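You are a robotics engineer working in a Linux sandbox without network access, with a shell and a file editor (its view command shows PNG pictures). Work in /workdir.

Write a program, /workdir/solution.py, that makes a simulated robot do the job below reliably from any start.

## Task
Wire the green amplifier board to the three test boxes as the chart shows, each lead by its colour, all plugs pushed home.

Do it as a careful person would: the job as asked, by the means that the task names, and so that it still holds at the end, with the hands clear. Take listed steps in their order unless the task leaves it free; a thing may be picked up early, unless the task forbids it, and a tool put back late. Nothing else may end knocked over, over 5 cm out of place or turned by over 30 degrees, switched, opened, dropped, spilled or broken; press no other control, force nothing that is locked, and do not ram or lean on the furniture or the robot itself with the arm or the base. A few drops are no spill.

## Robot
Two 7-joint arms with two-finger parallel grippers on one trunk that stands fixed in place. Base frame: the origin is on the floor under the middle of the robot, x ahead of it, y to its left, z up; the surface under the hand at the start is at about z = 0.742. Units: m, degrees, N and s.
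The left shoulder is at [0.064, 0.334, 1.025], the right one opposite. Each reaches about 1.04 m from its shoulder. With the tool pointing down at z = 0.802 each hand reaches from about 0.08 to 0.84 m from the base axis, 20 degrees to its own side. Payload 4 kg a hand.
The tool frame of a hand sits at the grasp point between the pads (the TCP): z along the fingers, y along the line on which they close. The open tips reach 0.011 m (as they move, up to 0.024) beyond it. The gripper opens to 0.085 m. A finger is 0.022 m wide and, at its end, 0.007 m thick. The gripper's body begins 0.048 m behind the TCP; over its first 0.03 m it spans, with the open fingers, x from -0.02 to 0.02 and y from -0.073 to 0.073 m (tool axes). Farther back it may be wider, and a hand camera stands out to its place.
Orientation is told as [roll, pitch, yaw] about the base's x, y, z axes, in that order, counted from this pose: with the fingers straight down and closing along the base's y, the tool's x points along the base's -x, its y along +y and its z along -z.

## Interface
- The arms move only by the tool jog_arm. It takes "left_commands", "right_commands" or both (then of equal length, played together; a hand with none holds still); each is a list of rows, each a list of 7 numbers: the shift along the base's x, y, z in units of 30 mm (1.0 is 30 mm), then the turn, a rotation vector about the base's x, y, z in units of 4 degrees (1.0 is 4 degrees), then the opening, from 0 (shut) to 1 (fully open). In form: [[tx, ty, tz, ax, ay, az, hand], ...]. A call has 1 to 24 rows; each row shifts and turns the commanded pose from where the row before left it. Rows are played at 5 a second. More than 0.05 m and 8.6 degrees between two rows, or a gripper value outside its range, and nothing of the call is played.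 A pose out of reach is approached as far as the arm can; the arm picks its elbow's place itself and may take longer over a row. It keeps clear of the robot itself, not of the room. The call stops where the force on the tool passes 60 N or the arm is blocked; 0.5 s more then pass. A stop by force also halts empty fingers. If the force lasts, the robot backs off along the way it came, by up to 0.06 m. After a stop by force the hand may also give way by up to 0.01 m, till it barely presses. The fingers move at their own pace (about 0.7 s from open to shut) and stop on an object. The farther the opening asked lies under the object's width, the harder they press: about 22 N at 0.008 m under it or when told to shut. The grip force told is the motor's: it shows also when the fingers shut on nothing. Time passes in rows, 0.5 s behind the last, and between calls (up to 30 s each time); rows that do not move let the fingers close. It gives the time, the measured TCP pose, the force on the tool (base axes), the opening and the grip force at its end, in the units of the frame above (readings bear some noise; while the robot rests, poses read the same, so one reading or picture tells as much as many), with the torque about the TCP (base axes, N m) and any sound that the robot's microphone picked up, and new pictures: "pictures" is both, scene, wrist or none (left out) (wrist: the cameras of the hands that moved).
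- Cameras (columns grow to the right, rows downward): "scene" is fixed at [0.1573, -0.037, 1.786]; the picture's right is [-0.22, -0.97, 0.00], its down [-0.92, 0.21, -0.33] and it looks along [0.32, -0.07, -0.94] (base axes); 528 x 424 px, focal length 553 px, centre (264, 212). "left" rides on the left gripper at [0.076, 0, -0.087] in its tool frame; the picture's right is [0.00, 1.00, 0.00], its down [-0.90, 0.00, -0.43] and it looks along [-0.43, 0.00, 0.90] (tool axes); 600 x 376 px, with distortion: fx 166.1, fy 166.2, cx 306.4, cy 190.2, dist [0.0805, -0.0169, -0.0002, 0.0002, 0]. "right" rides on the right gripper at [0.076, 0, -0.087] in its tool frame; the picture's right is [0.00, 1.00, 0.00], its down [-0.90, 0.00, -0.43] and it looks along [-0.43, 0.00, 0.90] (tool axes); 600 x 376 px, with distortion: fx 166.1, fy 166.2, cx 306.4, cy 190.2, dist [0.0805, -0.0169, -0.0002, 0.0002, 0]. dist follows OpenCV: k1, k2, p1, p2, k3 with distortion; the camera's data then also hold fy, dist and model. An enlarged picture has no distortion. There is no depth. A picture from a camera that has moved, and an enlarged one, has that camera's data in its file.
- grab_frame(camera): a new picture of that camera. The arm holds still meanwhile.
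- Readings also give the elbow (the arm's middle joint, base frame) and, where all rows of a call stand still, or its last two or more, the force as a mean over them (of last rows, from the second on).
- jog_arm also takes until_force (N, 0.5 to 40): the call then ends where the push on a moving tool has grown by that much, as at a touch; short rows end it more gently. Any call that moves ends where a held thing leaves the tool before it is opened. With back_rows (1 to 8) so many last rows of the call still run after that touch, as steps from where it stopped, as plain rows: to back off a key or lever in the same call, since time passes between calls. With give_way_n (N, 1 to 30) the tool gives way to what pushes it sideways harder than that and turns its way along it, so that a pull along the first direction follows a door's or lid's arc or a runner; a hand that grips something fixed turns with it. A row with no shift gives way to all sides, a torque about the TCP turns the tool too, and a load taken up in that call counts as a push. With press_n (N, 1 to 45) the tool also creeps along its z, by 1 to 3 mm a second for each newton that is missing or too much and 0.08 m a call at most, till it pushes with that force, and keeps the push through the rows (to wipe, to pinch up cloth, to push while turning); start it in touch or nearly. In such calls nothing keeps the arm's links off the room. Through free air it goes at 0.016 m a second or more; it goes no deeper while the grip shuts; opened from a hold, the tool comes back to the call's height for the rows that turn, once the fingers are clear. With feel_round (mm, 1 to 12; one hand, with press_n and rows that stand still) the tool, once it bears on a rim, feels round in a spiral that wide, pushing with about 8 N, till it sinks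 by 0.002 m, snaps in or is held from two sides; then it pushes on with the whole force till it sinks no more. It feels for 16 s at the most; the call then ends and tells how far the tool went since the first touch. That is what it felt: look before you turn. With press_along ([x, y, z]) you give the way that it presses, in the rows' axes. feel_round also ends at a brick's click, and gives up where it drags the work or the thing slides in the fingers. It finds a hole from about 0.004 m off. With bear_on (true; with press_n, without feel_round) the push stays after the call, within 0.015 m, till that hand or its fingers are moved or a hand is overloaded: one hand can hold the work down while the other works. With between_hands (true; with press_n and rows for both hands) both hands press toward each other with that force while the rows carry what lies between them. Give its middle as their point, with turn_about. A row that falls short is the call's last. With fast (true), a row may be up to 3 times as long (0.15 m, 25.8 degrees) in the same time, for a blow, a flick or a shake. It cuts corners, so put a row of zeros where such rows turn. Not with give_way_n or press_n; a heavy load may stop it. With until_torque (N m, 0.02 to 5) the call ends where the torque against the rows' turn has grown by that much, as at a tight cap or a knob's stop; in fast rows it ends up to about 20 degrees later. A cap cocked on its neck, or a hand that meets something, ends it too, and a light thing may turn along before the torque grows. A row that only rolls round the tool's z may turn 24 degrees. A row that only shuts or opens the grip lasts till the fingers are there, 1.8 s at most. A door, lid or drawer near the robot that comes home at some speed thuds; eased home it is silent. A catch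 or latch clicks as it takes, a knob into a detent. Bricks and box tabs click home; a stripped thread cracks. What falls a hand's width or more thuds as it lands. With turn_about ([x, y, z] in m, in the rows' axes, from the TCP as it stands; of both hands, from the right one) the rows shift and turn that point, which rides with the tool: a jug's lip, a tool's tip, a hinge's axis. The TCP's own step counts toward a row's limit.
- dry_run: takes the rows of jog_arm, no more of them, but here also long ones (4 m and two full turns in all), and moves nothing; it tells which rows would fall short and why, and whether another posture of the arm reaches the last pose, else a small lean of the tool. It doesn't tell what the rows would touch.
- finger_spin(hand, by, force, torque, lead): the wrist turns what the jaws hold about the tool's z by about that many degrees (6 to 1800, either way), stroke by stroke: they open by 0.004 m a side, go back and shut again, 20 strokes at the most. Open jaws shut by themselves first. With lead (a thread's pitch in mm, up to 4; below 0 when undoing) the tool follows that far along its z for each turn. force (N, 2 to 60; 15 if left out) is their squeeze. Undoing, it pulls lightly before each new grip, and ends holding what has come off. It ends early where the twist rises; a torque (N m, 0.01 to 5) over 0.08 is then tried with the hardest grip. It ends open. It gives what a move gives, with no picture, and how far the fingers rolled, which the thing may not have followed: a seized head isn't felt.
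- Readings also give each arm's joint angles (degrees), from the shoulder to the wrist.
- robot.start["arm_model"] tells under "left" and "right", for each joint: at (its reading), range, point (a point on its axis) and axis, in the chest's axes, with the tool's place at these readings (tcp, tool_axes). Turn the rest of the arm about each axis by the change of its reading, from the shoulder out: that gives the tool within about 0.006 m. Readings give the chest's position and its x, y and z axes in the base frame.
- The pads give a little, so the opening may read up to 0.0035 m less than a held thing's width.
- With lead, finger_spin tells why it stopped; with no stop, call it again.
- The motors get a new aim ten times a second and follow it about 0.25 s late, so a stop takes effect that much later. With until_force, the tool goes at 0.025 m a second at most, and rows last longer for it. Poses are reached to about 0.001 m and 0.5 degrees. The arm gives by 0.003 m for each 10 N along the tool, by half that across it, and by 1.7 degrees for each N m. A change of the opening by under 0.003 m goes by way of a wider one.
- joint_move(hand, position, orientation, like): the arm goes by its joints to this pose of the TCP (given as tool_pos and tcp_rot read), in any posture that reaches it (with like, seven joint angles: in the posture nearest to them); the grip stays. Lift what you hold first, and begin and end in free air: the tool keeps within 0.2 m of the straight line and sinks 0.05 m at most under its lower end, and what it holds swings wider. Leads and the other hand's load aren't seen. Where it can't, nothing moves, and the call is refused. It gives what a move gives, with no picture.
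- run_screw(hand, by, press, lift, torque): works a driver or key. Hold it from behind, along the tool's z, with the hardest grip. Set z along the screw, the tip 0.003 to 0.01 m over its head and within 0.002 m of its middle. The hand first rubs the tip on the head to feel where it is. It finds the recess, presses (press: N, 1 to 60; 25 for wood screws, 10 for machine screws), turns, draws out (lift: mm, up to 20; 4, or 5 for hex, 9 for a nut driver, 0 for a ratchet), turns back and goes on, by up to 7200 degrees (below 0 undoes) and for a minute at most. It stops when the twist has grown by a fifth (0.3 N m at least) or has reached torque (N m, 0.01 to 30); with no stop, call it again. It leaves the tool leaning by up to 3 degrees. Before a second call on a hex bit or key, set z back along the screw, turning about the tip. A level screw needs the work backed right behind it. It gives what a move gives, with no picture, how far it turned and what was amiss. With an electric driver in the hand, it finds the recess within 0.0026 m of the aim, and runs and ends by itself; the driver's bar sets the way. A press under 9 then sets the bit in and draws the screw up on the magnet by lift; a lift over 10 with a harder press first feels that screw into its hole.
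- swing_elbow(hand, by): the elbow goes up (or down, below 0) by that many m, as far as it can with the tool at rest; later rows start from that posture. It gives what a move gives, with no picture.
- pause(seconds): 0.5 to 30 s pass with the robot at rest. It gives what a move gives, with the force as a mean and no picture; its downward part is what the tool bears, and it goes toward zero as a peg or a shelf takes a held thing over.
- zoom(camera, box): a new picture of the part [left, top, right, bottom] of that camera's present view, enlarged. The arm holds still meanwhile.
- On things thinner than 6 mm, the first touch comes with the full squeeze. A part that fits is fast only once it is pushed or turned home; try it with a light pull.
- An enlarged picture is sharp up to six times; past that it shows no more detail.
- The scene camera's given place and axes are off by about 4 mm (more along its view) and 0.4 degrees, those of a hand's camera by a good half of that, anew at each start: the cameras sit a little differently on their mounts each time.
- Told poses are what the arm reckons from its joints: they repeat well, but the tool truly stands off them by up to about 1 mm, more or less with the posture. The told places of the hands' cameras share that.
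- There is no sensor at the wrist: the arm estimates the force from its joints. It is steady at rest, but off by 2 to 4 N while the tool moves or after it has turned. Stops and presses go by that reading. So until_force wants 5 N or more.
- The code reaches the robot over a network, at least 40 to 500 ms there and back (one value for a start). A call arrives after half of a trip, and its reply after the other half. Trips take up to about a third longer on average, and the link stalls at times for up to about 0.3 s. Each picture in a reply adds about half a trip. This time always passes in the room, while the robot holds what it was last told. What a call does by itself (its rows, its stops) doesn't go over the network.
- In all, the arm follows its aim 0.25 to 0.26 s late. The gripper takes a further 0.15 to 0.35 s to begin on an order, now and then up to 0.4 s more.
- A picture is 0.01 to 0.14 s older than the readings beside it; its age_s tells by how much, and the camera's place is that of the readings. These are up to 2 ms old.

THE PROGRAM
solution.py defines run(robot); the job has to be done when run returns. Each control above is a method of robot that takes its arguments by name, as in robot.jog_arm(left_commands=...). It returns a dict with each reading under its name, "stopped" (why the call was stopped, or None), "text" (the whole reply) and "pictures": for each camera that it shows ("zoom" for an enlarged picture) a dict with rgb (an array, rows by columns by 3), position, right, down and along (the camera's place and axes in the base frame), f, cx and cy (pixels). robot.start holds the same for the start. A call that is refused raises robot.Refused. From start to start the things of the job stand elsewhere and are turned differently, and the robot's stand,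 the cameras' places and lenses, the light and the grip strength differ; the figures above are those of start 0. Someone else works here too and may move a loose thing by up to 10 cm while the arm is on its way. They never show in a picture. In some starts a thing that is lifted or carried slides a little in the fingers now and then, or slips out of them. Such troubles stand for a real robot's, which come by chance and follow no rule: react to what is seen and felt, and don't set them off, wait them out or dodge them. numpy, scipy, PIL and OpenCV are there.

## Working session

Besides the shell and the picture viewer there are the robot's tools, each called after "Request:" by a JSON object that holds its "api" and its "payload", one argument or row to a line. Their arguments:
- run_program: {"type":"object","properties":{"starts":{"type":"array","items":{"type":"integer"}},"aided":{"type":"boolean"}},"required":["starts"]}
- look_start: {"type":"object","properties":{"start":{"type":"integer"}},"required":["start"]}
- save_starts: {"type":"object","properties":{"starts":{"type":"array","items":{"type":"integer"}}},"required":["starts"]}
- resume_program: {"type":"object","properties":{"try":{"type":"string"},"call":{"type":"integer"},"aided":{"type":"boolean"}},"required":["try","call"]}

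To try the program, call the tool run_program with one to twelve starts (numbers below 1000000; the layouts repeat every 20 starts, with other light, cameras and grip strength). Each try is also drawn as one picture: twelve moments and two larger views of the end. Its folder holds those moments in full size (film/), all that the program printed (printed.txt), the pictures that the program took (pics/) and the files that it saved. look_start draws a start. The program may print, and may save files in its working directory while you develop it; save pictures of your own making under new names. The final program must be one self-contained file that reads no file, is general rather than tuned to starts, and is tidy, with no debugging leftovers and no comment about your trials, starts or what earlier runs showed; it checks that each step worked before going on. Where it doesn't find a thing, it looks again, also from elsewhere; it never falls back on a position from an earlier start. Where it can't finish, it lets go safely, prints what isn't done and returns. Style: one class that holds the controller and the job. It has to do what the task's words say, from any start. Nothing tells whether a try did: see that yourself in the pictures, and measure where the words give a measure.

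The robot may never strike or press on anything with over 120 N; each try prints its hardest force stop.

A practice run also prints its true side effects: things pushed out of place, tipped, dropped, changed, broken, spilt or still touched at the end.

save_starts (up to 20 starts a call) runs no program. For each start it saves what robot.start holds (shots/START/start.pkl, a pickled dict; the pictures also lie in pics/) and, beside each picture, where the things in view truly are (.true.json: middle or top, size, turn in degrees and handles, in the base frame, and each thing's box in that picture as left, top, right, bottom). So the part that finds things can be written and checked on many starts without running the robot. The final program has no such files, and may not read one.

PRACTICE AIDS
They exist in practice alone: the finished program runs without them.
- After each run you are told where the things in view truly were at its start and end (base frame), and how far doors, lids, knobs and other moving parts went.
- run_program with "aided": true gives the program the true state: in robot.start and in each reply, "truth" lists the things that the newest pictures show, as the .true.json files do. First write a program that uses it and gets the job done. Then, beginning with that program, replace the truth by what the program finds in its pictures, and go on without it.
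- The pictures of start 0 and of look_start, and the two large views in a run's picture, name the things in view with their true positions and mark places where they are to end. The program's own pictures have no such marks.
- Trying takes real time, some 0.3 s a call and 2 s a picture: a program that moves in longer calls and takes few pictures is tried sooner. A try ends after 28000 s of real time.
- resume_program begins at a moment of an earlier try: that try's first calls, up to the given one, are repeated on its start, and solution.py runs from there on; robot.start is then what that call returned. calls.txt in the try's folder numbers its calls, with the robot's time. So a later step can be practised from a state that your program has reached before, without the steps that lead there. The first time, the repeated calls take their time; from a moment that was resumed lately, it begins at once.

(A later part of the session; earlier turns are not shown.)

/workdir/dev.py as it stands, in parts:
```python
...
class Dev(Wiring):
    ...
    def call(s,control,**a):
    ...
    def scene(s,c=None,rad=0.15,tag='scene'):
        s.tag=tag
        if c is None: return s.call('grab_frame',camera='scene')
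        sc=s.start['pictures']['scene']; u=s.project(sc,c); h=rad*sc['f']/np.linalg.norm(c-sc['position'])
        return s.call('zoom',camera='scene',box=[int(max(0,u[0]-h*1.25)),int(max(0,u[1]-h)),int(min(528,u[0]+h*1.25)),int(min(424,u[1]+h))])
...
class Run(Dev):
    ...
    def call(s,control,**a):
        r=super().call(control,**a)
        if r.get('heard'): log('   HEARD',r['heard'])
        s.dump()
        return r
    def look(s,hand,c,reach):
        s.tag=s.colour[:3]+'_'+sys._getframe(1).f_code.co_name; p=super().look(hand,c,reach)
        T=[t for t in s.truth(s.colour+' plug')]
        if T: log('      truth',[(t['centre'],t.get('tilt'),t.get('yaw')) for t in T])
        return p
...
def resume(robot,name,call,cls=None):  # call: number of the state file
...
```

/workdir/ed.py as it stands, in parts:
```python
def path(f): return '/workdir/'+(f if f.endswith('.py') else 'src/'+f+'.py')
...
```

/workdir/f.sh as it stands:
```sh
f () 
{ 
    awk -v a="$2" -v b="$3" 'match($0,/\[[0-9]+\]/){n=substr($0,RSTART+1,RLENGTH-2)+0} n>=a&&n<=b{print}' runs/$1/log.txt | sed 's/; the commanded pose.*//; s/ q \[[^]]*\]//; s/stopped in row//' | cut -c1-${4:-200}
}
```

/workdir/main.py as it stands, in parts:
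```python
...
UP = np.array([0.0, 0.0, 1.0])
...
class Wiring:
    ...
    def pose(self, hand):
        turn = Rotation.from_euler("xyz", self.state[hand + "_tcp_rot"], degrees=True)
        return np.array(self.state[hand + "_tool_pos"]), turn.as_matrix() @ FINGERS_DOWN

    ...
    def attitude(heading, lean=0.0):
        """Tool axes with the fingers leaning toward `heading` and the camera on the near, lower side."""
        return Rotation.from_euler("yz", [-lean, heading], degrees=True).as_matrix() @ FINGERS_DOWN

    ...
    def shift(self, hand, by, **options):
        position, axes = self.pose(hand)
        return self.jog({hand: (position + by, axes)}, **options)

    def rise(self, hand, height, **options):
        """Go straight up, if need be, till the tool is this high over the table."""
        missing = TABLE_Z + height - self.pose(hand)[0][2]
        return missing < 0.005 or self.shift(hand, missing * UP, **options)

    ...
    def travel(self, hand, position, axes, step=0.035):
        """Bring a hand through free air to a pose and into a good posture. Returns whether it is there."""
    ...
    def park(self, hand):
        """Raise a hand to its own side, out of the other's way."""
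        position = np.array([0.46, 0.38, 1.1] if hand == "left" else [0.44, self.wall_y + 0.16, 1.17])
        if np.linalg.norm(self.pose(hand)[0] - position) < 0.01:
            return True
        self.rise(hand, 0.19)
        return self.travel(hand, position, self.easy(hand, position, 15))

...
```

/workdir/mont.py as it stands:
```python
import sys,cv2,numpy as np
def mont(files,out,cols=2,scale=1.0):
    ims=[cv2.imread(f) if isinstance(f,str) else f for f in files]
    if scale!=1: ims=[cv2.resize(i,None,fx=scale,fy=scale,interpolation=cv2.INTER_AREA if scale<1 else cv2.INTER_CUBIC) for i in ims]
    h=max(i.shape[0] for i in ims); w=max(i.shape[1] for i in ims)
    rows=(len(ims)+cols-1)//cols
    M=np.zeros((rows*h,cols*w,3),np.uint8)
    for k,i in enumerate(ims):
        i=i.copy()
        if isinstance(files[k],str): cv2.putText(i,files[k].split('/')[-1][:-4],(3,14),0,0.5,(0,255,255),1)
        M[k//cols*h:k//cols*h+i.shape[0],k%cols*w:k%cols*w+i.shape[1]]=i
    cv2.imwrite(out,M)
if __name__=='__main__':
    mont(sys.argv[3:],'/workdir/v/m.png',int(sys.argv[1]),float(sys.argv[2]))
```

View /workdir/v/m.png

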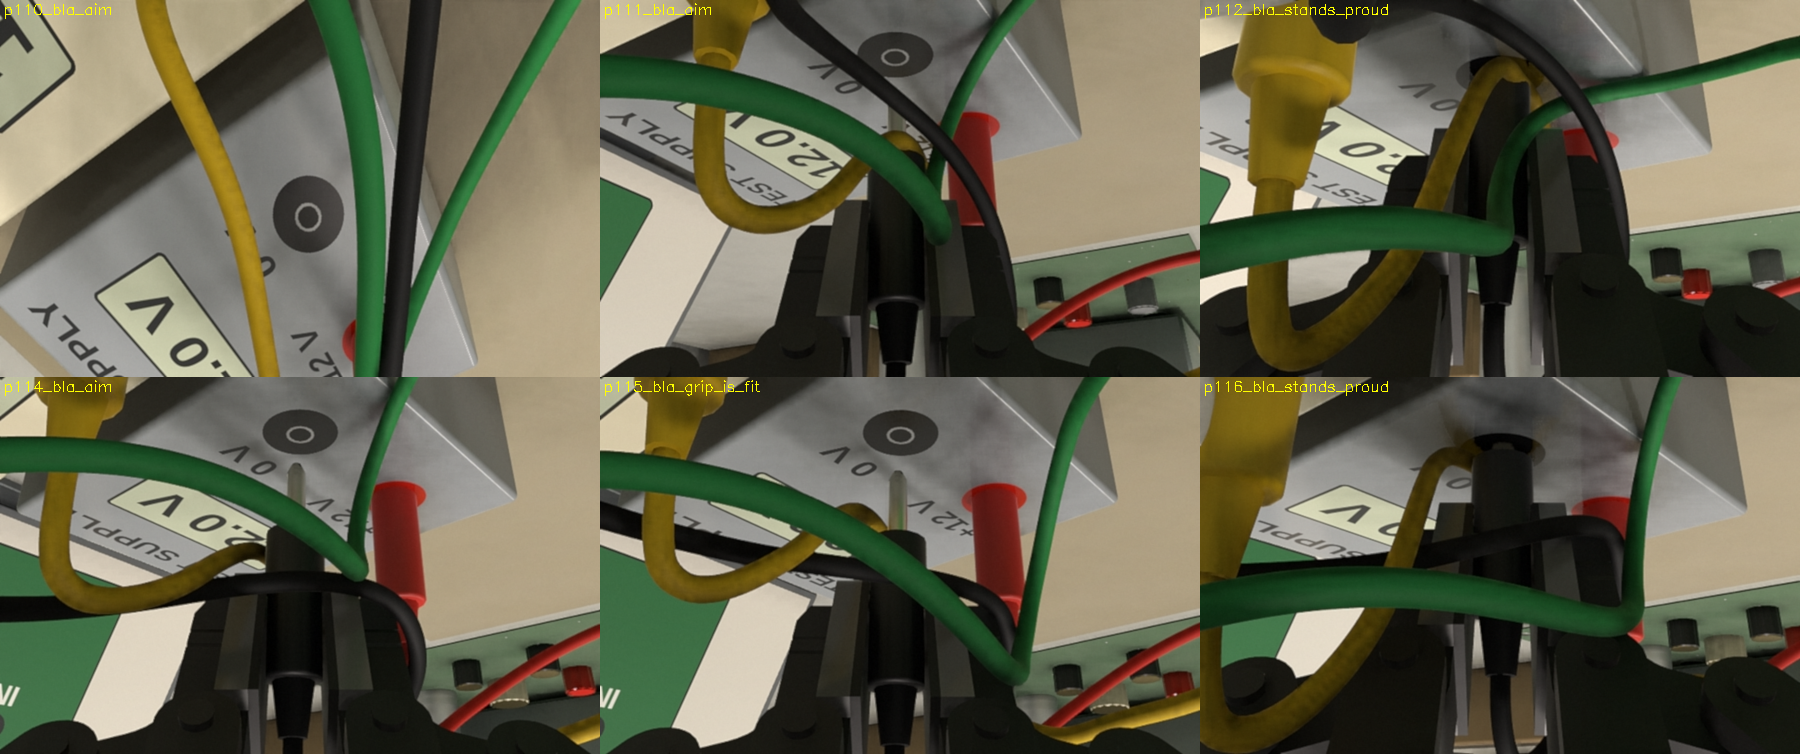

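```bash
cd /workdir && cat dev.py; cat x_deep.py; cat ed.py; ls runs/028_start77 | grep -v "^p[0-9]"; sed -n 108,116p runs/028_start77/calls.txt | cut -c1-200
```

```text
import sys,pickle,time,os; sys.path.insert(0,'/workdir')
from main import *
np.set_printoptions(precision=4,suppress=True,linewidth=170)
import builtins
_log=None
def log(*a):
    global _log
    if _log is None: _log=open('log.txt','a') if '/runs/' in os.getcwd() or not os.getcwd().startswith('/workdir') else sys.stdout
    builtins.print(*a,file=_log,flush=True)
class Dev(Wiring):
    verbose=True
    def __init__(s,robot): super().__init__(robot); s.n=0; s.tag=''; s.ncall=0
    def call(s,control,**a):
        r=super().call(control,**a)
        if str(r.get('stopped')).startswith('refused'): log('REFUSED',control,r['stopped']); return r
        s.ncall+=1
        if control in('zoom','grab_frame'):
            for k,p in r['pictures'].items():
                p=s.remounted(p,s.mount.get(a['camera'],np.zeros(6))); p['state']={k:v for k,v in s.state.items() if k not in('pictures','arm_model','text')}; p['cam']=a['camera']; p['cast']=s.cast.get(a['camera'],0)
                s.n+=1; name=f'p{s.n:03d}_{s.tag}'; p['call']=s.ncall
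                pickle.dump(p,open(name+'.pkl','wb')); cv2.imwrite(name+'.png',p['rgb'][...,::-1])
                if s.verbose: log(f'  [{s.ncall}] pic',name,a['camera'])
        elif s.verbose or r['stopped']:
            hs=[h for h in HANDS if h+'_commands' in a or a.get('hand')==h]
            for h in hs: log(f'  [{s.ncall}] t{r["clock"]}',control,h[0],r[h+'_tool_pos'],r[h+'_tcp_rot'],'F',r[h+'_contact_force'],'gap',r[h+'_finger_gap'],'q',[round(x) for x in r[h+'_joint angles']],'STOP '+r['stopped'] if r['stopped'] else '')
        return r
    def truth(s,name): return [t for t in s.state.get('truth',[]) if t['name']==name]
    def scene(s,c=None,rad=0.15,tag='scene'):
        s.tag=tag
        if c is None: return s.call('grab_frame',camera='scene')
        sc=s.start['pictures']['scene']; u=s.project(sc,c); h=rad*sc['f']/np.linalg.norm(c-sc['position'])
        return s.call('zoom',camera='scene',box=[int(max(0,u[0]-h*1.25)),int(max(0,u[1]-h)),int(min(528,u[0]+h*1.25)),int(min(424,u[1]+h))])
class Fake:
    class Refused(Exception): pass
    def __init__(s,n): s.start=pickle.load(open(f'/workdir/shots/{n}/start.pkl','rb'))
def L(f): return pickle.load(open(f,'rb'))
def up(p,k=1):
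    return p
def draw(w,p,pl,im=None,c=(0,255,255),gripped=False):
    if im is None: im=np.ascontiguousarray(p['rgb'][...,::-1])
    side=w.unit(np.cross(pl.way,p['position']-pl.middle)); F=np.stack([pl.way,side,np.cross(side,pl.way)])
    for a,b in w.project(p,pl.middle+w.outline(gripped)@F): cv2.line(im,tuple((a*16).astype(int)),tuple((b*16).astype(int)),c,1,cv2.LINE_AA,4)
    return im
def fmt(x):
    if isinstance(x,Plug): return f'Plug({x.score:.2f},{np.round(x.middle,4)},{np.round(x.way,3)})'
    if isinstance(x,float): return f'{x:.4f}'
    if isinstance(x,(list,tuple)): return '['+' '.join(fmt(y) for y in x)+']'
    return str(x)
class Run(Dev):
    colour=''
    def note(s,*a): log('NOTE',f'[{s.ncall}]',*[fmt(x) for x in a])
    def call(s,control,**a):
        r=super().call(control,**a)
        if r.get('heard'): log('   HEARD',r['heard'])
        s.dump()
        return r
    def look(s,hand,c,reach):
        s.tag=s.colour[:3]+'_'+sys._getframe(1).f_code.co_name; p=super().look(hand,c,reach)
        T=[t for t in s.truth(s.colour+' plug')]
        if T: log('      truth',[(t['centre'],t.get('tilt'),t.get('yaw')) for t in T])
        return p
    def wire(s,colour,*a):
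        s.colour=colour; r=super().wire(colour,*a); print(colour,r,s.state['clock'],end='; '); return r
    def jog(s,goals,*a,**k):
        r=super().jog(goals,*a,**k)
        if not r and 'until_force' not in k and not s.state['stopped']: log('   SHORT',{h:goals[h][0]-s.pose(h)[0] for h in goals},[l for l in s.state['text'].split(chr(10)) if not l.startswith(('left_','right_','clock','chest'))])
        return r
    def dump(s):
        pickle.dump({k:v for k,v in s.__dict__.items() if k not in('robot','state','overview','start','chain')},open(f'state{s.ncall:04d}.pk','wb'))
        if s.ncall==1: pickle.dump(s.start,open('start.pk','wb'))
def traced(name):
    def f(s,*a,**k):
        if name in('pick','take_hanging','let_hang','plug_in','unplug','lay_down'): log('>>',name,fmt([x for x in a if not isinstance(x,dict)]),f'[{s.ncall}]')
        t0=time.process_time(); r=getattr(Dev,name)(s,*a,**k); log('<<',name,fmt(r),f'cpu {time.process_time()-t0:.1f}'); return r
    setattr(Run,name,f)
for n in('pick','take_hanging','let_hang','plug_in','unplug','lay_down','find_hanging','spot_lead'): traced(n)

def resume(robot,name,call,cls=None):  # call: number of the state file
    import glob
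    d='/workdir/runs/'+name; n=int(name.split('start')[1])
    f=Fake(n%20)
    if os.path.exists(d+'/start.pk'): f.start=L(d+'/start.pk')
    w=(cls or Run)(f); w.robot=robot
    st=L(max(x for x in glob.glob(d+'/state*.pk') if int(x[-7:-3])<=call))
    w.__dict__.update(st); w.ncall=call; w.state.update({k:v for k,v in robot.start.items()})
    return w
def P(run,t):
    import glob,json
    z=[l.split() for l in open(f'/workdir/runs/{run}/calls.txt')]; z=[l for l in z if l[3] in('zoom','grab_frame')]
    fs=sorted(glob.glob(f'/workdir/runs/{run}/pics/*zoom*.png'),key=lambda f:int(f.split('/')[-1].split('_')[0]))
    f=[f for f,q in zip(fs,z) if float(q[1])>=t][0]
    p={k:np.array(v) if isinstance(v,list) else v for k,v in json.load(open(f[:-3]+'json')).items()}; p['rgb']=cv2.imread(f)[...,::-1].copy(); return p
class R(R):
    k=0
    def tcp_for(s,plug,axes):
        d=0
        if sys._getframe(1).f_code.co_name=='taking': d=(0.012,0.009,0.007)[s.k%3]
        return Wiring.tcp_for(plug,axes)-d*plug.way
    def check_grip(s,hand,colour,picture,fresh=False):
        r=super().check_grip(hand,colour,picture,fresh)
        if fresh:
            s.k+=1
            r=super().check_grip(hand,colour,picture,False)
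        return r
    def wire(s,colour,*a):
        if colour=='green': raise Cap()
        return super().wire(colour,*a)
def path(f): return '/workdir/'+(f if f.endswith('.py') else 'src/'+f+'.py')
def sub(f,a,b):
    f=path(f); s=open(f).read(); assert a in s,(f,a); open(f,'w').write(s.replace(a,b))
def cut(f,a,b,new):
    f=path(f); s=open(f).read(); i=s.index(a); j=s.index(b,i) if b else len(s); open(f,'w').write(s[:i]+new+s[j:])
calls.txt
film
film.png
log.txt
pics
printed.txt
solution.py
start.pk
state0001.pk
state0002.pk
state0003.pk
state0004.pk
state0005.pk
state0006.pk
state0007.pk
state0008.pk
state0009.pk
state0010.pk
state0011.pk
state0012.pk
state0013.pk
state0014.pk
state0015.pk
state0016.pk
state0017.pk
state0018.pk
state0019.pk
state0020.pk
state0021.pk
state0022.pk
state0023.pk
state0024.pk
state0025.pk
state0026.pk
state0027.pk
state0028.pk
state0029.pk
state0030.pk
state0031.pk
state0032.pk
state0033.pk
state0034.pk
state0035.pk
state0036.pk
state0037.pk
state0038.pk
state0039.pk
state0040.pk
state0041.pk
state0042.pk
state0043.pk
state0044.pk
state0045.pk
state0046.pk
state0047.pk
state0048.pk
state0049.pk
state0050.pk
state0051.pk
state0052.pk
state0053.pk
state0054.pk
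state0055.pk
state0056.pk
state0057.pk
state0058.pk
state0059.pk
state0060.pk
state0061.pk
state0062.pk
state0063.pk
state0064.pk
state0065.pk
state0066.pk
state0067.pk
state0068.pk
state0069.pk
state0070.pk
state0071.pk
state0072.pk
state0073.pk
state0074.pk
state0075.pk
state0076.pk
state0077.pk
state0078.pk
state0079.pk
state0080.pk
state0081.pk
state0082.pk
state0083.pk
state0084.pk
state0085.pk
state0086.pk
state0087.pk
state0088.pk
state0089.pk
state0090.pk
state0091.pk
state0092.pk
state0093.pk
state0094.pk
state0095.pk
state0096.pk
state0097.pk
state0098.pk
state0099.pk
state0100.pk
state0101.pk
state0102.pk
state0103.pk
state0104.pk
state0105.pk
state0106.pk
state0107.pk
state0108.pk
state0109.pk
state0110.pk
state0111.pk
state0112.pk
state0113.pk
state0114.pk
state0115.pk
state0116.pk
state0117.pk
state0118.pk
state0119.pk
state0120.pk
state0121.pk
state0122.pk
state0123.pk
state0124.pk
state0125.pk
state0126.pk
state0127.pk
state0128.pk
state0129.pk
state0130.pk
state0131.pk
state0132.pk
state0133.pk
state0134.pk
state0135.pk
state0136.pk
state0137.pk
state0138.pk
state0139.pk
state0140.pk
state0141.pk
state0142.pk
state0143.pk
state0144.pk
state0145.pk
state0146.pk
state0147.pk
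state0148.pk
state0149.pk
state0150.pk
state0151.pk
state0152.pk
state0153.pk
state0154.pk
state0155.pk
state0156.pk
state0157.pk
state0158.pk
state0159.pk
state0160.pk
state0161.pk
state0162.pk
state0163.pk
state0164.pk
state0165.pk
state0166.pk
state0167.pk
state0168.pk
state0169.pk
state0170.pk
state0171.pk
state0172.pk
state0173.pk
state0174.pk
state0175.pk
state0176.pk
state0177.pk
state0178.pk
state0179.pk
state0180.pk
state0181.pk
state0182.pk
state0183.pk
state0184.pk
state0185.pk
state0186.pk
state0187.pk
state0188.pk
state0189.pk
state0190.pk
state0191.pk
state0192.pk
state0193.pk
state0194.pk
state0195.pk
state0196.pk
state0197.pk
state0198.pk
state0199.pk
state0200.pk
state0201.pk
state0202.pk
state0203.pk
state0204.pk
state0205.pk
state0206.pk
state0207.pk
state0208.pk
state0209.pk
state0210.pk
state0211.pk
state0212.pk
state0213.pk
state0214.pk
state0215.pk
state0216.pk
state0217.pk
state0218.pk
state0219.pk
state0220.pk
state0221.pk
state0222.pk
state0223.pk
state0224.pk
state0225.pk
state0226.pk
state0227.pk
state0228.pk
state0229.pk
state0230.pk
state0231.pk
state0232.pk
state0233.pk
state0234.pk
state0235.pk
state0236.pk
state0237.pk
state0238.pk
state0239.pk
state0240.pk
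state0241.pk
state0242.pk
state0243.pk
state0244.pk
state0245.pk
state0246.pk
state0247.pk
state0248.pk
state0249.pk
state0250.pk
state0251.pk
state0252.pk
state0253.pk
state0254.pk
state0255.pk
state0256.pk
state0257.pk
state0258.pk
state0259.pk
state0260.pk
state0261.pk
state0262.pk
state0263.pk
state0264.pk
state0265.pk
state0266.pk
state0267.pk
state0268.pk
state0269.pk
state0270.pk
state0271.pk
state0272.pk
state0273.pk
state0274.pk
state0275.pk
state0276.pk
state0277.pk
state0278.pk
state0279.pk
state0280.pk
state0281.pk
state0282.pk
state0283.pk
state0284.pk
state0285.pk
state0286.pk
state0287.pk
state0288.pk
state0289.pk
state0290.pk
state0291.pk
state0292.pk
state0293.pk
state0294.pk
state0295.pk
state0296.pk
state0297.pk
state0298.pk
state0299.pk
state0300.pk
state0301.pk
state0302.pk
state0303.pk
state0304.pk
state0305.pk
state0306.pk
state0307.pk
state0308.pk
state0309.pk
state0310.pk
state0311.pk
state0312.pk
state0313.pk
state0314.pk
state0315.pk
state0316.pk
state0317.pk
state0318.pk
state0319.pk
state0320.pk
state0321.pk
state0322.pk
state0323.pk
state0324.pk
state0325.pk
state0326.pk
state0327.pk
state0328.pk
state0329.pk
state0330.pk
state0331.pk
state0332.pk
state0333.pk
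state0334.pk
state0335.pk
state0336.pk
state0337.pk
state0338.pk
state0339.pk
state0340.pk
state0341.pk
state0342.pk
state0343.pk
state0344.pk
state0345.pk
state0346.pk
state0347.pk
state0348.pk
state0349.pk
state0350.pk
state0351.pk
state0352.pk
state0353.pk
state0354.pk
state0355.pk
state0356.pk
state0357.pk
state0358.pk
state0359.pk
state0360.pk
state0361.pk
state0362.pk
state0363.pk
state0364.pk
state0365.pk
state0366.pk
state0367.pk
state0368.pk
state0369.pk
state0370.pk
state0371.pk
state0372.pk
state0373.pk
state0374.pk
state0375.pk
state0376.pk
state0377.pk
state0378.pk
state0379.pk
state0380.pk
state0381.pk
state0382.pk
state0383.pk
state0384.pk
state0385.pk
state0386.pk
state0387.pk
state0388.pk
state0389.pk
state0390.pk
state0391.pk
state0392.pk
state0393.pk
state0394.pk
state0395.pk
state0396.pk
state0397.pk
state0398.pk
state0399.pk
state0400.pk
state0401.pk
state0402.pk
state0403.pk
state0404.pk
state0405.pk
state0406.pk
state0407.pk
state0408.pk
state0409.pk
state0410.pk
state0411.pk
state0412.pk
state0413.pk
state0414.pk
state0415.pk
state0416.pk
state0417.pk
state0418.pk
state0419.pk
state0420.pk
state0421.pk
state0422.pk
state0423.pk
state0424.pk
state0425.pk
state0426.pk
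state0427.pk
state0428.pk
state0429.pk
state0430.pk
state0431.pk
state0432.pk
state0433.pk
state0434.pk
state0435.pk
state0436.pk
state0437.pk
state0438.pk
state0439.pk
state0440.pk
state0441.pk
state0442.pk
state0443.pk
state0444.pk
state0445.pk
state0446.pk
state0447.pk
state0448.pk
state0449.pk
state0450.pk
state0451.pk
state0452.pk
state0453.pk
state0454.pk
state0455.pk
state0456.pk
state0457.pk
state0458.pk
state0459.pk
state0460.pk
state0461.pk
state0462.pk
state0463.pk
state0464.pk
state0465.pk
state0466.pk
state0467.pk
state0468.pk
state0469.pk
state0470.pk
state0471.pk
state0472.pk
state0473.pk
state0474.pk
state0475.pk
state0476.pk
state0477.pk
state0478.pk
state0479.pk
state0480.pk
state0481.pk
state0482.pk
state0483.pk
state0484.pk
state0485.pk
state0486.pk
state0487.pk
state0488.pk
state0489.pk
state0490.pk
state0491.pk
state0492.pk
state0493.pk
state0494.pk
state0495.pk
state0496.pk
state0497.pk
state0498.pk
state0499.pk
state0500.pk
state0501.pk
state0502.pk
state0503.pk
state0504.pk
state0505.pk
state0506.pk
state0507.pk
state0508.pk
state0509.pk
state0510.pk
state0511.pk
state0512.pk
state0513.pk
state0514.pk
state0515.pk
state0516.pk
state0517.pk
state0518.pk
state0519.pk
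state0520.pk
state0521.pk
state0522.pk
state0523.pk
state0524.pk
state0525.pk
state0526.pk
state0527.pk
state0528.pk
state0529.pk
state0530.pk
state0531.pk
state0532.pk
state0533.pk
state0534.pk
state0535.pk
state0536.pk
state0537.pk
state0538.pk
state0539.pk
state0540.pk
state0541.pk
state0542.pk
state0543.pk
state0544.pk
state0545.pk
state0546.pk
state0547.pk
state0548.pk
state0549.pk
state0550.pk
state0551.pk
state0552.pk
state0553.pk
state0554.pk
state0555.pk
state0556.pk
state0557.pk
state0558.pk
state0559.pk
state0560.pk
state0561.pk
state0562.pk
state0563.pk
state0564.pk
state0565.pk
state0566.pk
state0567.pk
state0568.pk
state0569.pk
state0570.pk
state0571.pk
state0572.pk
state0573.pk
state0574.pk
state0575.pk
state0576.pk
state0577.pk
108 240.7 s jog_arm
109 241.5 s jog_arm
110 241.6 s zoom
111 244.3 s jog_arm
112 245.7 s jog_arm
113 247.4 s jog_arm
114 251.5 s jog_arm
115 263.2 s jog_arm
116 263.3 s zoom
```

```bash
cd /workdir && cp solution.py old/solution028.py && cat > solution.py <<'E'
import sys; sys.path.insert(0,'/workdir')
from dev import *
def run(robot):
    w=resume(robot,'028_start77',111); h='right'; w.colour='red'
    c=w.pose(h)[0]+0.03*UP
    w.scene(c,0.12)
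    p=np.array([0.62,0.22,0.97]); w.travel('left',p,w.attitude(-75,50)); w.look('left',c,(0.08,0.08,0.08))
    w.tag='own'; w.call('grab_frame',camera=h)
    for i in range(6):
        w.shift(h,-0.025*w.pose(h)[1][:,2],step=0.005)
        w.look('left',c+0.03*UP,(0.1,0.1,0.1))
    w.park('left'); w.park(h)
E
```

```text
(no output)
```

Request:
{"api": "resume_program", "payload": {
  "try": "028_start77",
  "call": 111
}}

```text
start 77: the program ran to its end; ended at 281 s after 18 calls; force stops 0; side effects: none; picture: runs/029_start77/film.png
truly, at the start (base frame, m): red test lead middle [0.575, -0.265, 0.744]; red plug middle [0.483, -0.246, 0.747], turned 84.0 degrees; red plug middle [0.48, -0.282, 0.747], turned 84.0 degrees; black test lead middle [0.588, 0.203, 0.749]; black plug middle [0.525, 0.276, 0.747], turned -142.0 degrees; black plug middle [0.511, 0.25, 0.748], turned -115.0 degrees; yellow test lead middle [0.695, -0.277, 0.744]; yellow plug middle [0.601, -0.3, 0.747], turned 115.0 degrees; yellow plug middle [0.616, -0.333, 0.747], turned 115.0 degrees; green test lead middle [0.758, 0.149, 0.744]; green plug middle [0.664, 0.132, 0.747], turned 111.0 degrees; green plug middle [0.676, 0.098, 0.747], turned 111.0 degrees; blue test lead middle [0.636, 0.211, 0.746]; blue plug middle [0.55, 0.199, 0.748], turned 114.0 degrees; blue plug middle [0.54, 0.18, 0.747], turned 105.0 degrees; white test lead middle [0.603, -0.385, 0.744]
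truly, at the end (base frame, m): red test lead middle [0.586, 0.013, 0.844]; red plug middle [0.581, -0.064, 0.784], turned -149.0 degrees; red plug middle [0.67, 0.041, 0.809], turned 103.0 degrees; black test lead middle [0.588, 0.203, 0.749]; black plug middle [0.525, 0.276, 0.747], turned -142.0 degrees; black plug middle [0.511, 0.25, 0.748], turned -115.0 degrees; yellow test lead middle [0.695, -0.277, 0.744]; yellow plug middle [0.601, -0.3, 0.747], turned 115.0 degrees; yellow plug middle [0.616, -0.333, 0.747], turned 115.0 degrees; green test lead middle [0.758, 0.149, 0.744]; green plug middle [0.664, 0.132, 0.747], turned 111.0 degrees; green plug middle [0.676, 0.098, 0.747], turned 111.0 degrees; blue test lead middle [0.636, 0.211, 0.746]; blue plug middle [0.55, 0.199, 0.748], turned 114.0 degrees; blue plug middle [0.54, 0.18, 0.747], turned 105.0 degrees; white test lead middle [0.603, -0.385, 0.744]
```

```bash
cd /workdir && . ./f.sh; f 029_start77 0 200 150; r=runs/029_start77; python3 mont.py 3 1.0 $r/p0*.png
```

```text
  [112] pic p032_scene scene
  [113] t255.3 joint_move l [0.6195, 0.2202, 0.9703] [0.3, -49.9, -75.2] F [0.4, -2.4, -3.1] gap 0.0244 
  [114] pic p033_red_run left
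  [115] pic p034_own right
  [116] t257.9 jog_arm r [0.6638, 0.0241, 0.846] [0.7, -34.2, 64.3] F [3.7, -0.6, -1.1] gap 0.0244 
  [117] pic p035_red_run left
  [118] t259.5 jog_arm r [0.6579, 0.0108, 0.866] [0.7, -34.2, 64.2] F [2.3, -0.1, -1.2] gap 0.0244 
  [119] pic p036_red_run left
  [120] t261.2 jog_arm r [0.6524, -0.0008, 0.8832] [-0.1, -34.6, 64.5] F [4.6, 1.6, -9.4] gap 0.024 
  [121] pic p037_red_run left
  [122] t263.3 jog_arm r [0.6458, -0.0145, 0.9073] [0.6, -34.2, 64.2] F [3.3, 1.0, -3.6] gap 0.0244 
   HEARD pop
  [123] pic p038_red_run left
  [124] t265.1 jog_arm r [0.6394, -0.0265, 0.9277] [0.6, -34.2, 64.2] F [3.4, -1.8, -1.6] gap 0.0244 
  [125] pic p039_red_run left
  [126] t267.0 jog_arm r [0.6334, -0.0392, 0.9478] [0.6, -34.2, 64.3] F [3.1, 1.0, -1.6] gap 0.0244 
  [127] pic p040_red_run left
  [128] t278.0 joint_move l [0.4603, 0.3803, 1.0999] [-0.3, -15.0, 39.8] F [0.3, -0.7, -1.0] gap 0.0244 
  [129] t281.1 jog_arm r [0.4399, -0.3156, 1.1701] [0.0, -14.9, 36.0] F [1.7, -0.9, 0.5] gap 0.0244 
   HEARD thud
```

View /workdir/v/m.png

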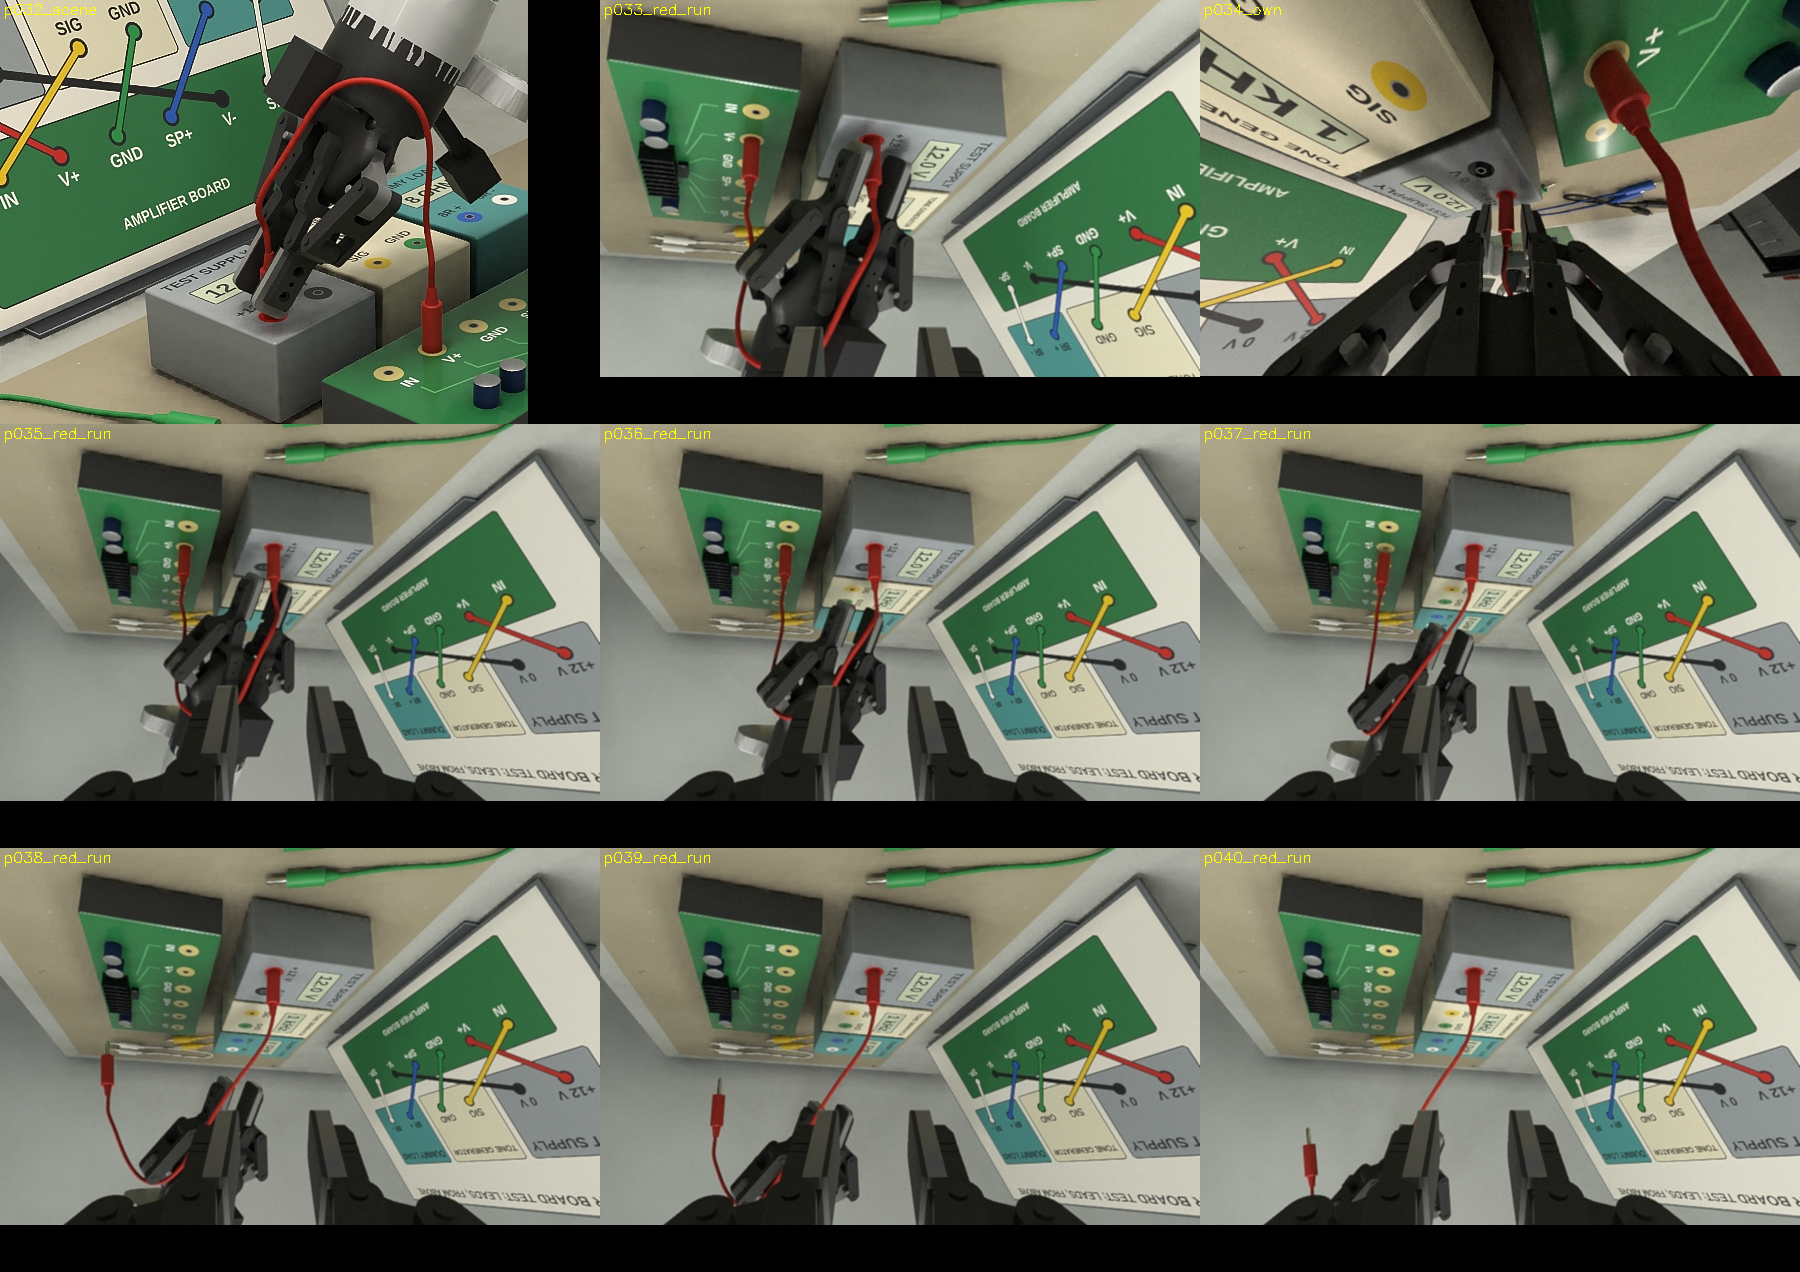

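```bash
cd /workdir && cat > solution.py <<'E'
import sys; sys.path.insert(0,'/workdir')
from dev import *
def run(robot):
    w=resume(robot,'028_start77',111); h='right'; w.colour='red'
    c=w.pose(h)[0]+0.03*UP; A=w.pose(h)[1]
    w.shift(h,-0.045*A[:,2],step=0.015); w.scene(c,0.13)
    for i in range(3):
        w.shift(h,-0.022*A[:,1],step=0.011); w.scene(c,0.13)
    w.rise(h,0.19); w.scene(c,0.13)
    w.park(h); w.scene(c,0.13)
E
```

```text
(no output)
```

Request:
{"api": "resume_program", "payload": {
  "try": "028_start77",
  "call": 111
}}

```text
start 77: the program ran to its end; ended at 256 s after 12 calls; force stops 0; side effects: none; picture: runs/030_start77/film.png
truly, at the start (base frame, m): red test lead middle [0.575, -0.265, 0.744]; red plug middle [0.483, -0.246, 0.747], turned 84.0 degrees; red plug middle [0.48, -0.282, 0.747], turned 84.0 degrees; black test lead middle [0.588, 0.203, 0.749]; black plug middle [0.525, 0.276, 0.747], turned -142.0 degrees; black plug middle [0.511, 0.25, 0.748], turned -115.0 degrees; yellow test lead middle [0.695, -0.277, 0.744]; yellow plug middle [0.601, -0.3, 0.747], turned 115.0 degrees; yellow plug middle [0.616, -0.333, 0.747], turned 115.0 degrees; green test lead middle [0.758, 0.149, 0.744]; green plug middle [0.664, 0.132, 0.747], turned 111.0 degrees; green plug middle [0.676, 0.098, 0.747], turned 111.0 degrees; blue test lead middle [0.636, 0.211, 0.746]; blue plug middle [0.55, 0.199, 0.748], turned 114.0 degrees; blue plug middle [0.54, 0.18, 0.747], turned 105.0 degrees; white test lead middle [0.603, -0.385, 0.744]
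truly, at the end (base frame, m): red test lead middle [0.627, 0.011, 0.889]; red plug middle [0.596, -0.014, 0.789], turned 176.0 degrees; red plug middle [0.67, 0.041, 0.809], turned 102.0 degrees; black test lead middle [0.588, 0.203, 0.749]; black plug middle [0.525, 0.276, 0.747], turned -142.0 degrees; black plug middle [0.511, 0.25, 0.748], turned -115.0 degrees; yellow test lead middle [0.695, -0.277, 0.744]; yellow plug middle [0.601, -0.3, 0.747], turned 115.0 degrees; yellow plug middle [0.616, -0.333, 0.747], turned 115.0 degrees; green test lead middle [0.758, 0.149, 0.744]; green plug middle [0.664, 0.132, 0.747], turned 111.0 degrees; green plug middle [0.676, 0.098, 0.747], turned 111.0 degrees; blue test lead middle [0.636, 0.211, 0.746]; blue plug middle [0.55, 0.199, 0.748], turned 114.0 degrees; blue plug middle [0.54, 0.18, 0.747], turned 105.0 degrees; white test lead middle [0.603, -0.385, 0.744]
```

```bash
cd /workdir && . ./f.sh; f 030_start77 0 200 150; r=runs/030_start77; python3 mont.py 3 1.0 $r/p0*.png
```

```text
  [112] t245.9 jog_arm r [0.6591, 0.0134, 0.8625] [0.7, -34.2, 64.2] F [3.3, -2.6, -1.7] gap 0.0244 
  [113] pic p032_scene scene
  [114] t247.3 jog_arm r [0.6785, 0.004, 0.8622] [0.7, -34.2, 64.3] F [1.2, -0.8, -1.2] gap 0.0244 
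  [115] pic p033_scene scene
  [116] t248.6 jog_arm r [0.699, -0.0051, 0.8625] [0.7, -34.2, 64.3] F [2.0, -1.8, -1.4] gap 0.0244 
  [117] pic p034_scene scene
  [118] t250.6 jog_arm r [0.7186, -0.0132, 0.8626] [0.7, -34.2, 64.3] F [2.6, -1.1, -0.4] gap 0.0244 
  [119] pic p035_scene scene
  [120] t251.7 jog_arm r [0.7178, -0.013, 0.9309] [0.7, -34.1, 64.2] F [1.1, -1.0, -1.8] gap 0.0244 
  [121] pic p036_scene scene
  [122] t256.0 jog_arm r [0.4416, -0.3163, 1.17] [-0.2, -15.0, 36.4] F [3.3, -1.0, -0.1] gap 0.0244 
  [123] pic p037_scene scene
```

View /workdir/v/m.png

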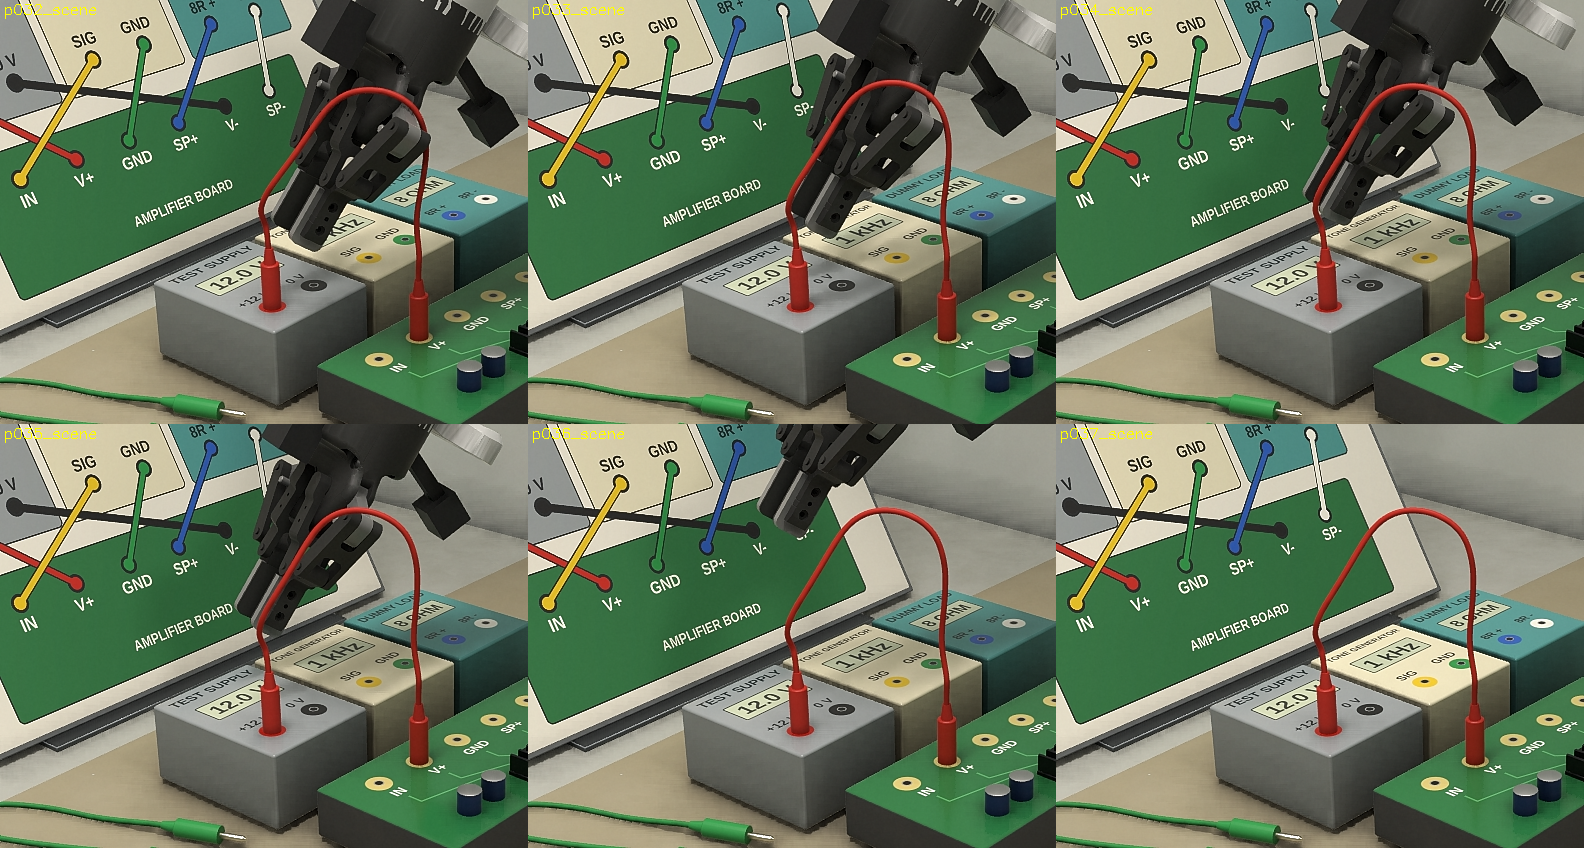

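```bash
cd /workdir && . ./f.sh; for r in runs/02[78]_*; do n=$(grep "STEP red second True" $r/log.txt | sed 's/.*\[\([0-9]*\)\].*/\1/'); echo -n "${r:5} "; f ${r:5} $((n-2)) $((n-1)) | grep jog | sed 's/.* F //; s/gap.*//' | tr '\n' ' '; grep -h "pushed" $r/log.txt | cut -c6-70 | tr '\n' ' '; echo; done; grep -n "STEP\|ring\|pushed" runs/028_start66/log.txt | tail -9 | cut -c1-120
```

```text
027_start42 [0.4, 0.7, -2.2]  [0.6, 0.3, -0.9]  
027_start47 [-0.1, 0.4, -3.2]  [0.2, -0.8, -0.6]  0] pic p054_gre_find_pushed left [240] pushed 1.0057 [-0.0132 -0.003   0.    ] [0. 0. 8.] 9] pic p110_bla_find_pushed right [529] pushed 0.5342 [ 0.0036 -0.0042  0.    ] [0. 0. 0.] 
027_start53 [0.5, 0.3, -1.7]  [-1.3, -1.0, -0.6]  2] pic p113_bla_find_pushed right [532] pushed 0.4988 [0.0162 0.006  0.    ] [0. 0. 0.] 
027_start54 [0.8, 0.5, -1.7]  [1.0, 1.4, -0.2]  
027_start55 [0.2, 0.2, -1.6]  [-0.3, 0.1, -0.8]  6] pic p031_red_find_pushed right [106] pushed 0.4749 [-0.0012 -0.0018  0.    ] [0. 0. 0.] 
027_start56 [2.1, -0.9, -1.0]  [1.9, -0.6, -0.3]  
027_start57 [0.0, 0.5, 0.4]  [0.2, -0.6, -0.9]  
027_start58 [0.9, 1.9, -1.6]  [-0.8, 1.9, -1.0]  
027_start59 [-0.2, 1.7, -1.3]  [-0.5, 0.8, 0.9]  
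027_start60 [-1.3, -3.6, -1.2]  [-4.7, -1.9, -1.3]  
027_start68 [-0.3, 0.8, -0.9]  [0.5, 0.0, -0.9]  
027_start70 [-0.4, -1.3, 0.4]  [-0.5, 0.9, -2.1]  3] pic p107_bla_find_pushed right [523] pushed 0.4512 [0.0156 0.0048 0.    ] [0. 0. 0.] 
028_start61 [-1.3, 2.8, 0.4]  [-1.4, 0.7, -1.6]  
028_start62 [0.5, -0.4, -1.6]  [0.2, -1.3, -0.2]  
028_start63 [0.3, -0.2, -0.9]  [-0.3, -0.6, -0.6]  
028_start64 [-0.6, 2.9, 0.0]  [-0.7, 2.2, -2.7]  
028_start65 [1.9, -0.5, 0.2]  [0.2, 0.6, 0.6]  8] pic p070_gre_find_pushed left [288] pushed 0.7808 [-0.015  -0.0018  0.    ] [0. 0. 8.] 
028_start66 [0.4, 0.5, -1.4]  [2.0, -0.5, -1.1]  
028_start67 [0.8, 1.6, 0.1]  [-0.7, -1.4, -0.3]  
028_start73 [2.5, 1.1, -1.1]  [1.2, 1.6, 1.0]  9] pic p103_bla_find_pushed right [509] pushed 0.4954 [0.024  0.0294 0.    ] [0. 0. 0.] 
028_start77 [3.4, -1.9, -3.0]  [2.4, -1.3, -0.1]  
028_start78 [2.0, -0.3, -0.1]  [1.5, 0.0, -0.4]  9] pic p053_gre_find_pushed left [249] pushed 1.0180 [-0.015  -0.0012  0.    ] [ 0.  0. 10.] 
028_start87 [-0.5, 1.0, -0.6]  [1.0, 0.1, -1.4]  
028_start93 [-0.8, 0.9, -1.7]  [-0.3, 1.6, -0.6]  8] pic p103_bla_find_pushed right [508] pushed 0.3974 [0.0018 0.0222 0.    ] [0. 0. 0.] 
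864:NOTE [519] STEP black take True {'left': 'across', 'right': 'upright'}
874:NOTE [523] STEP black let go True {'left': None, 'right': 'upright'}
897:NOTE [536] STEP black take True {'left': 'upright', 'right': 'upright'}
908:NOTE [541] ring [-0.1951  0.6493  0.    ] 0.9427
919:NOTE [547] ring [ 0.4904 -0.0669  0.    ] 0.9221
937:NOTE [557] STEP black first True {'left': None, 'right': 'upright'}
944:NOTE [561] ring [-5.508   4.8486  0.    ] 0.8673
948:NOTE [564] ring [-0.2527 -0.1312  0.    ] 0.8496
965:NOTE [574] STEP black second True {'left': None, 'right': None}
```

```bash
cd /workdir && python3 mont.py 4 0.9 runs/028_start66/film/0[3-9]*.png runs/028_start66/film/1*.png
```

```text
(no output)
```

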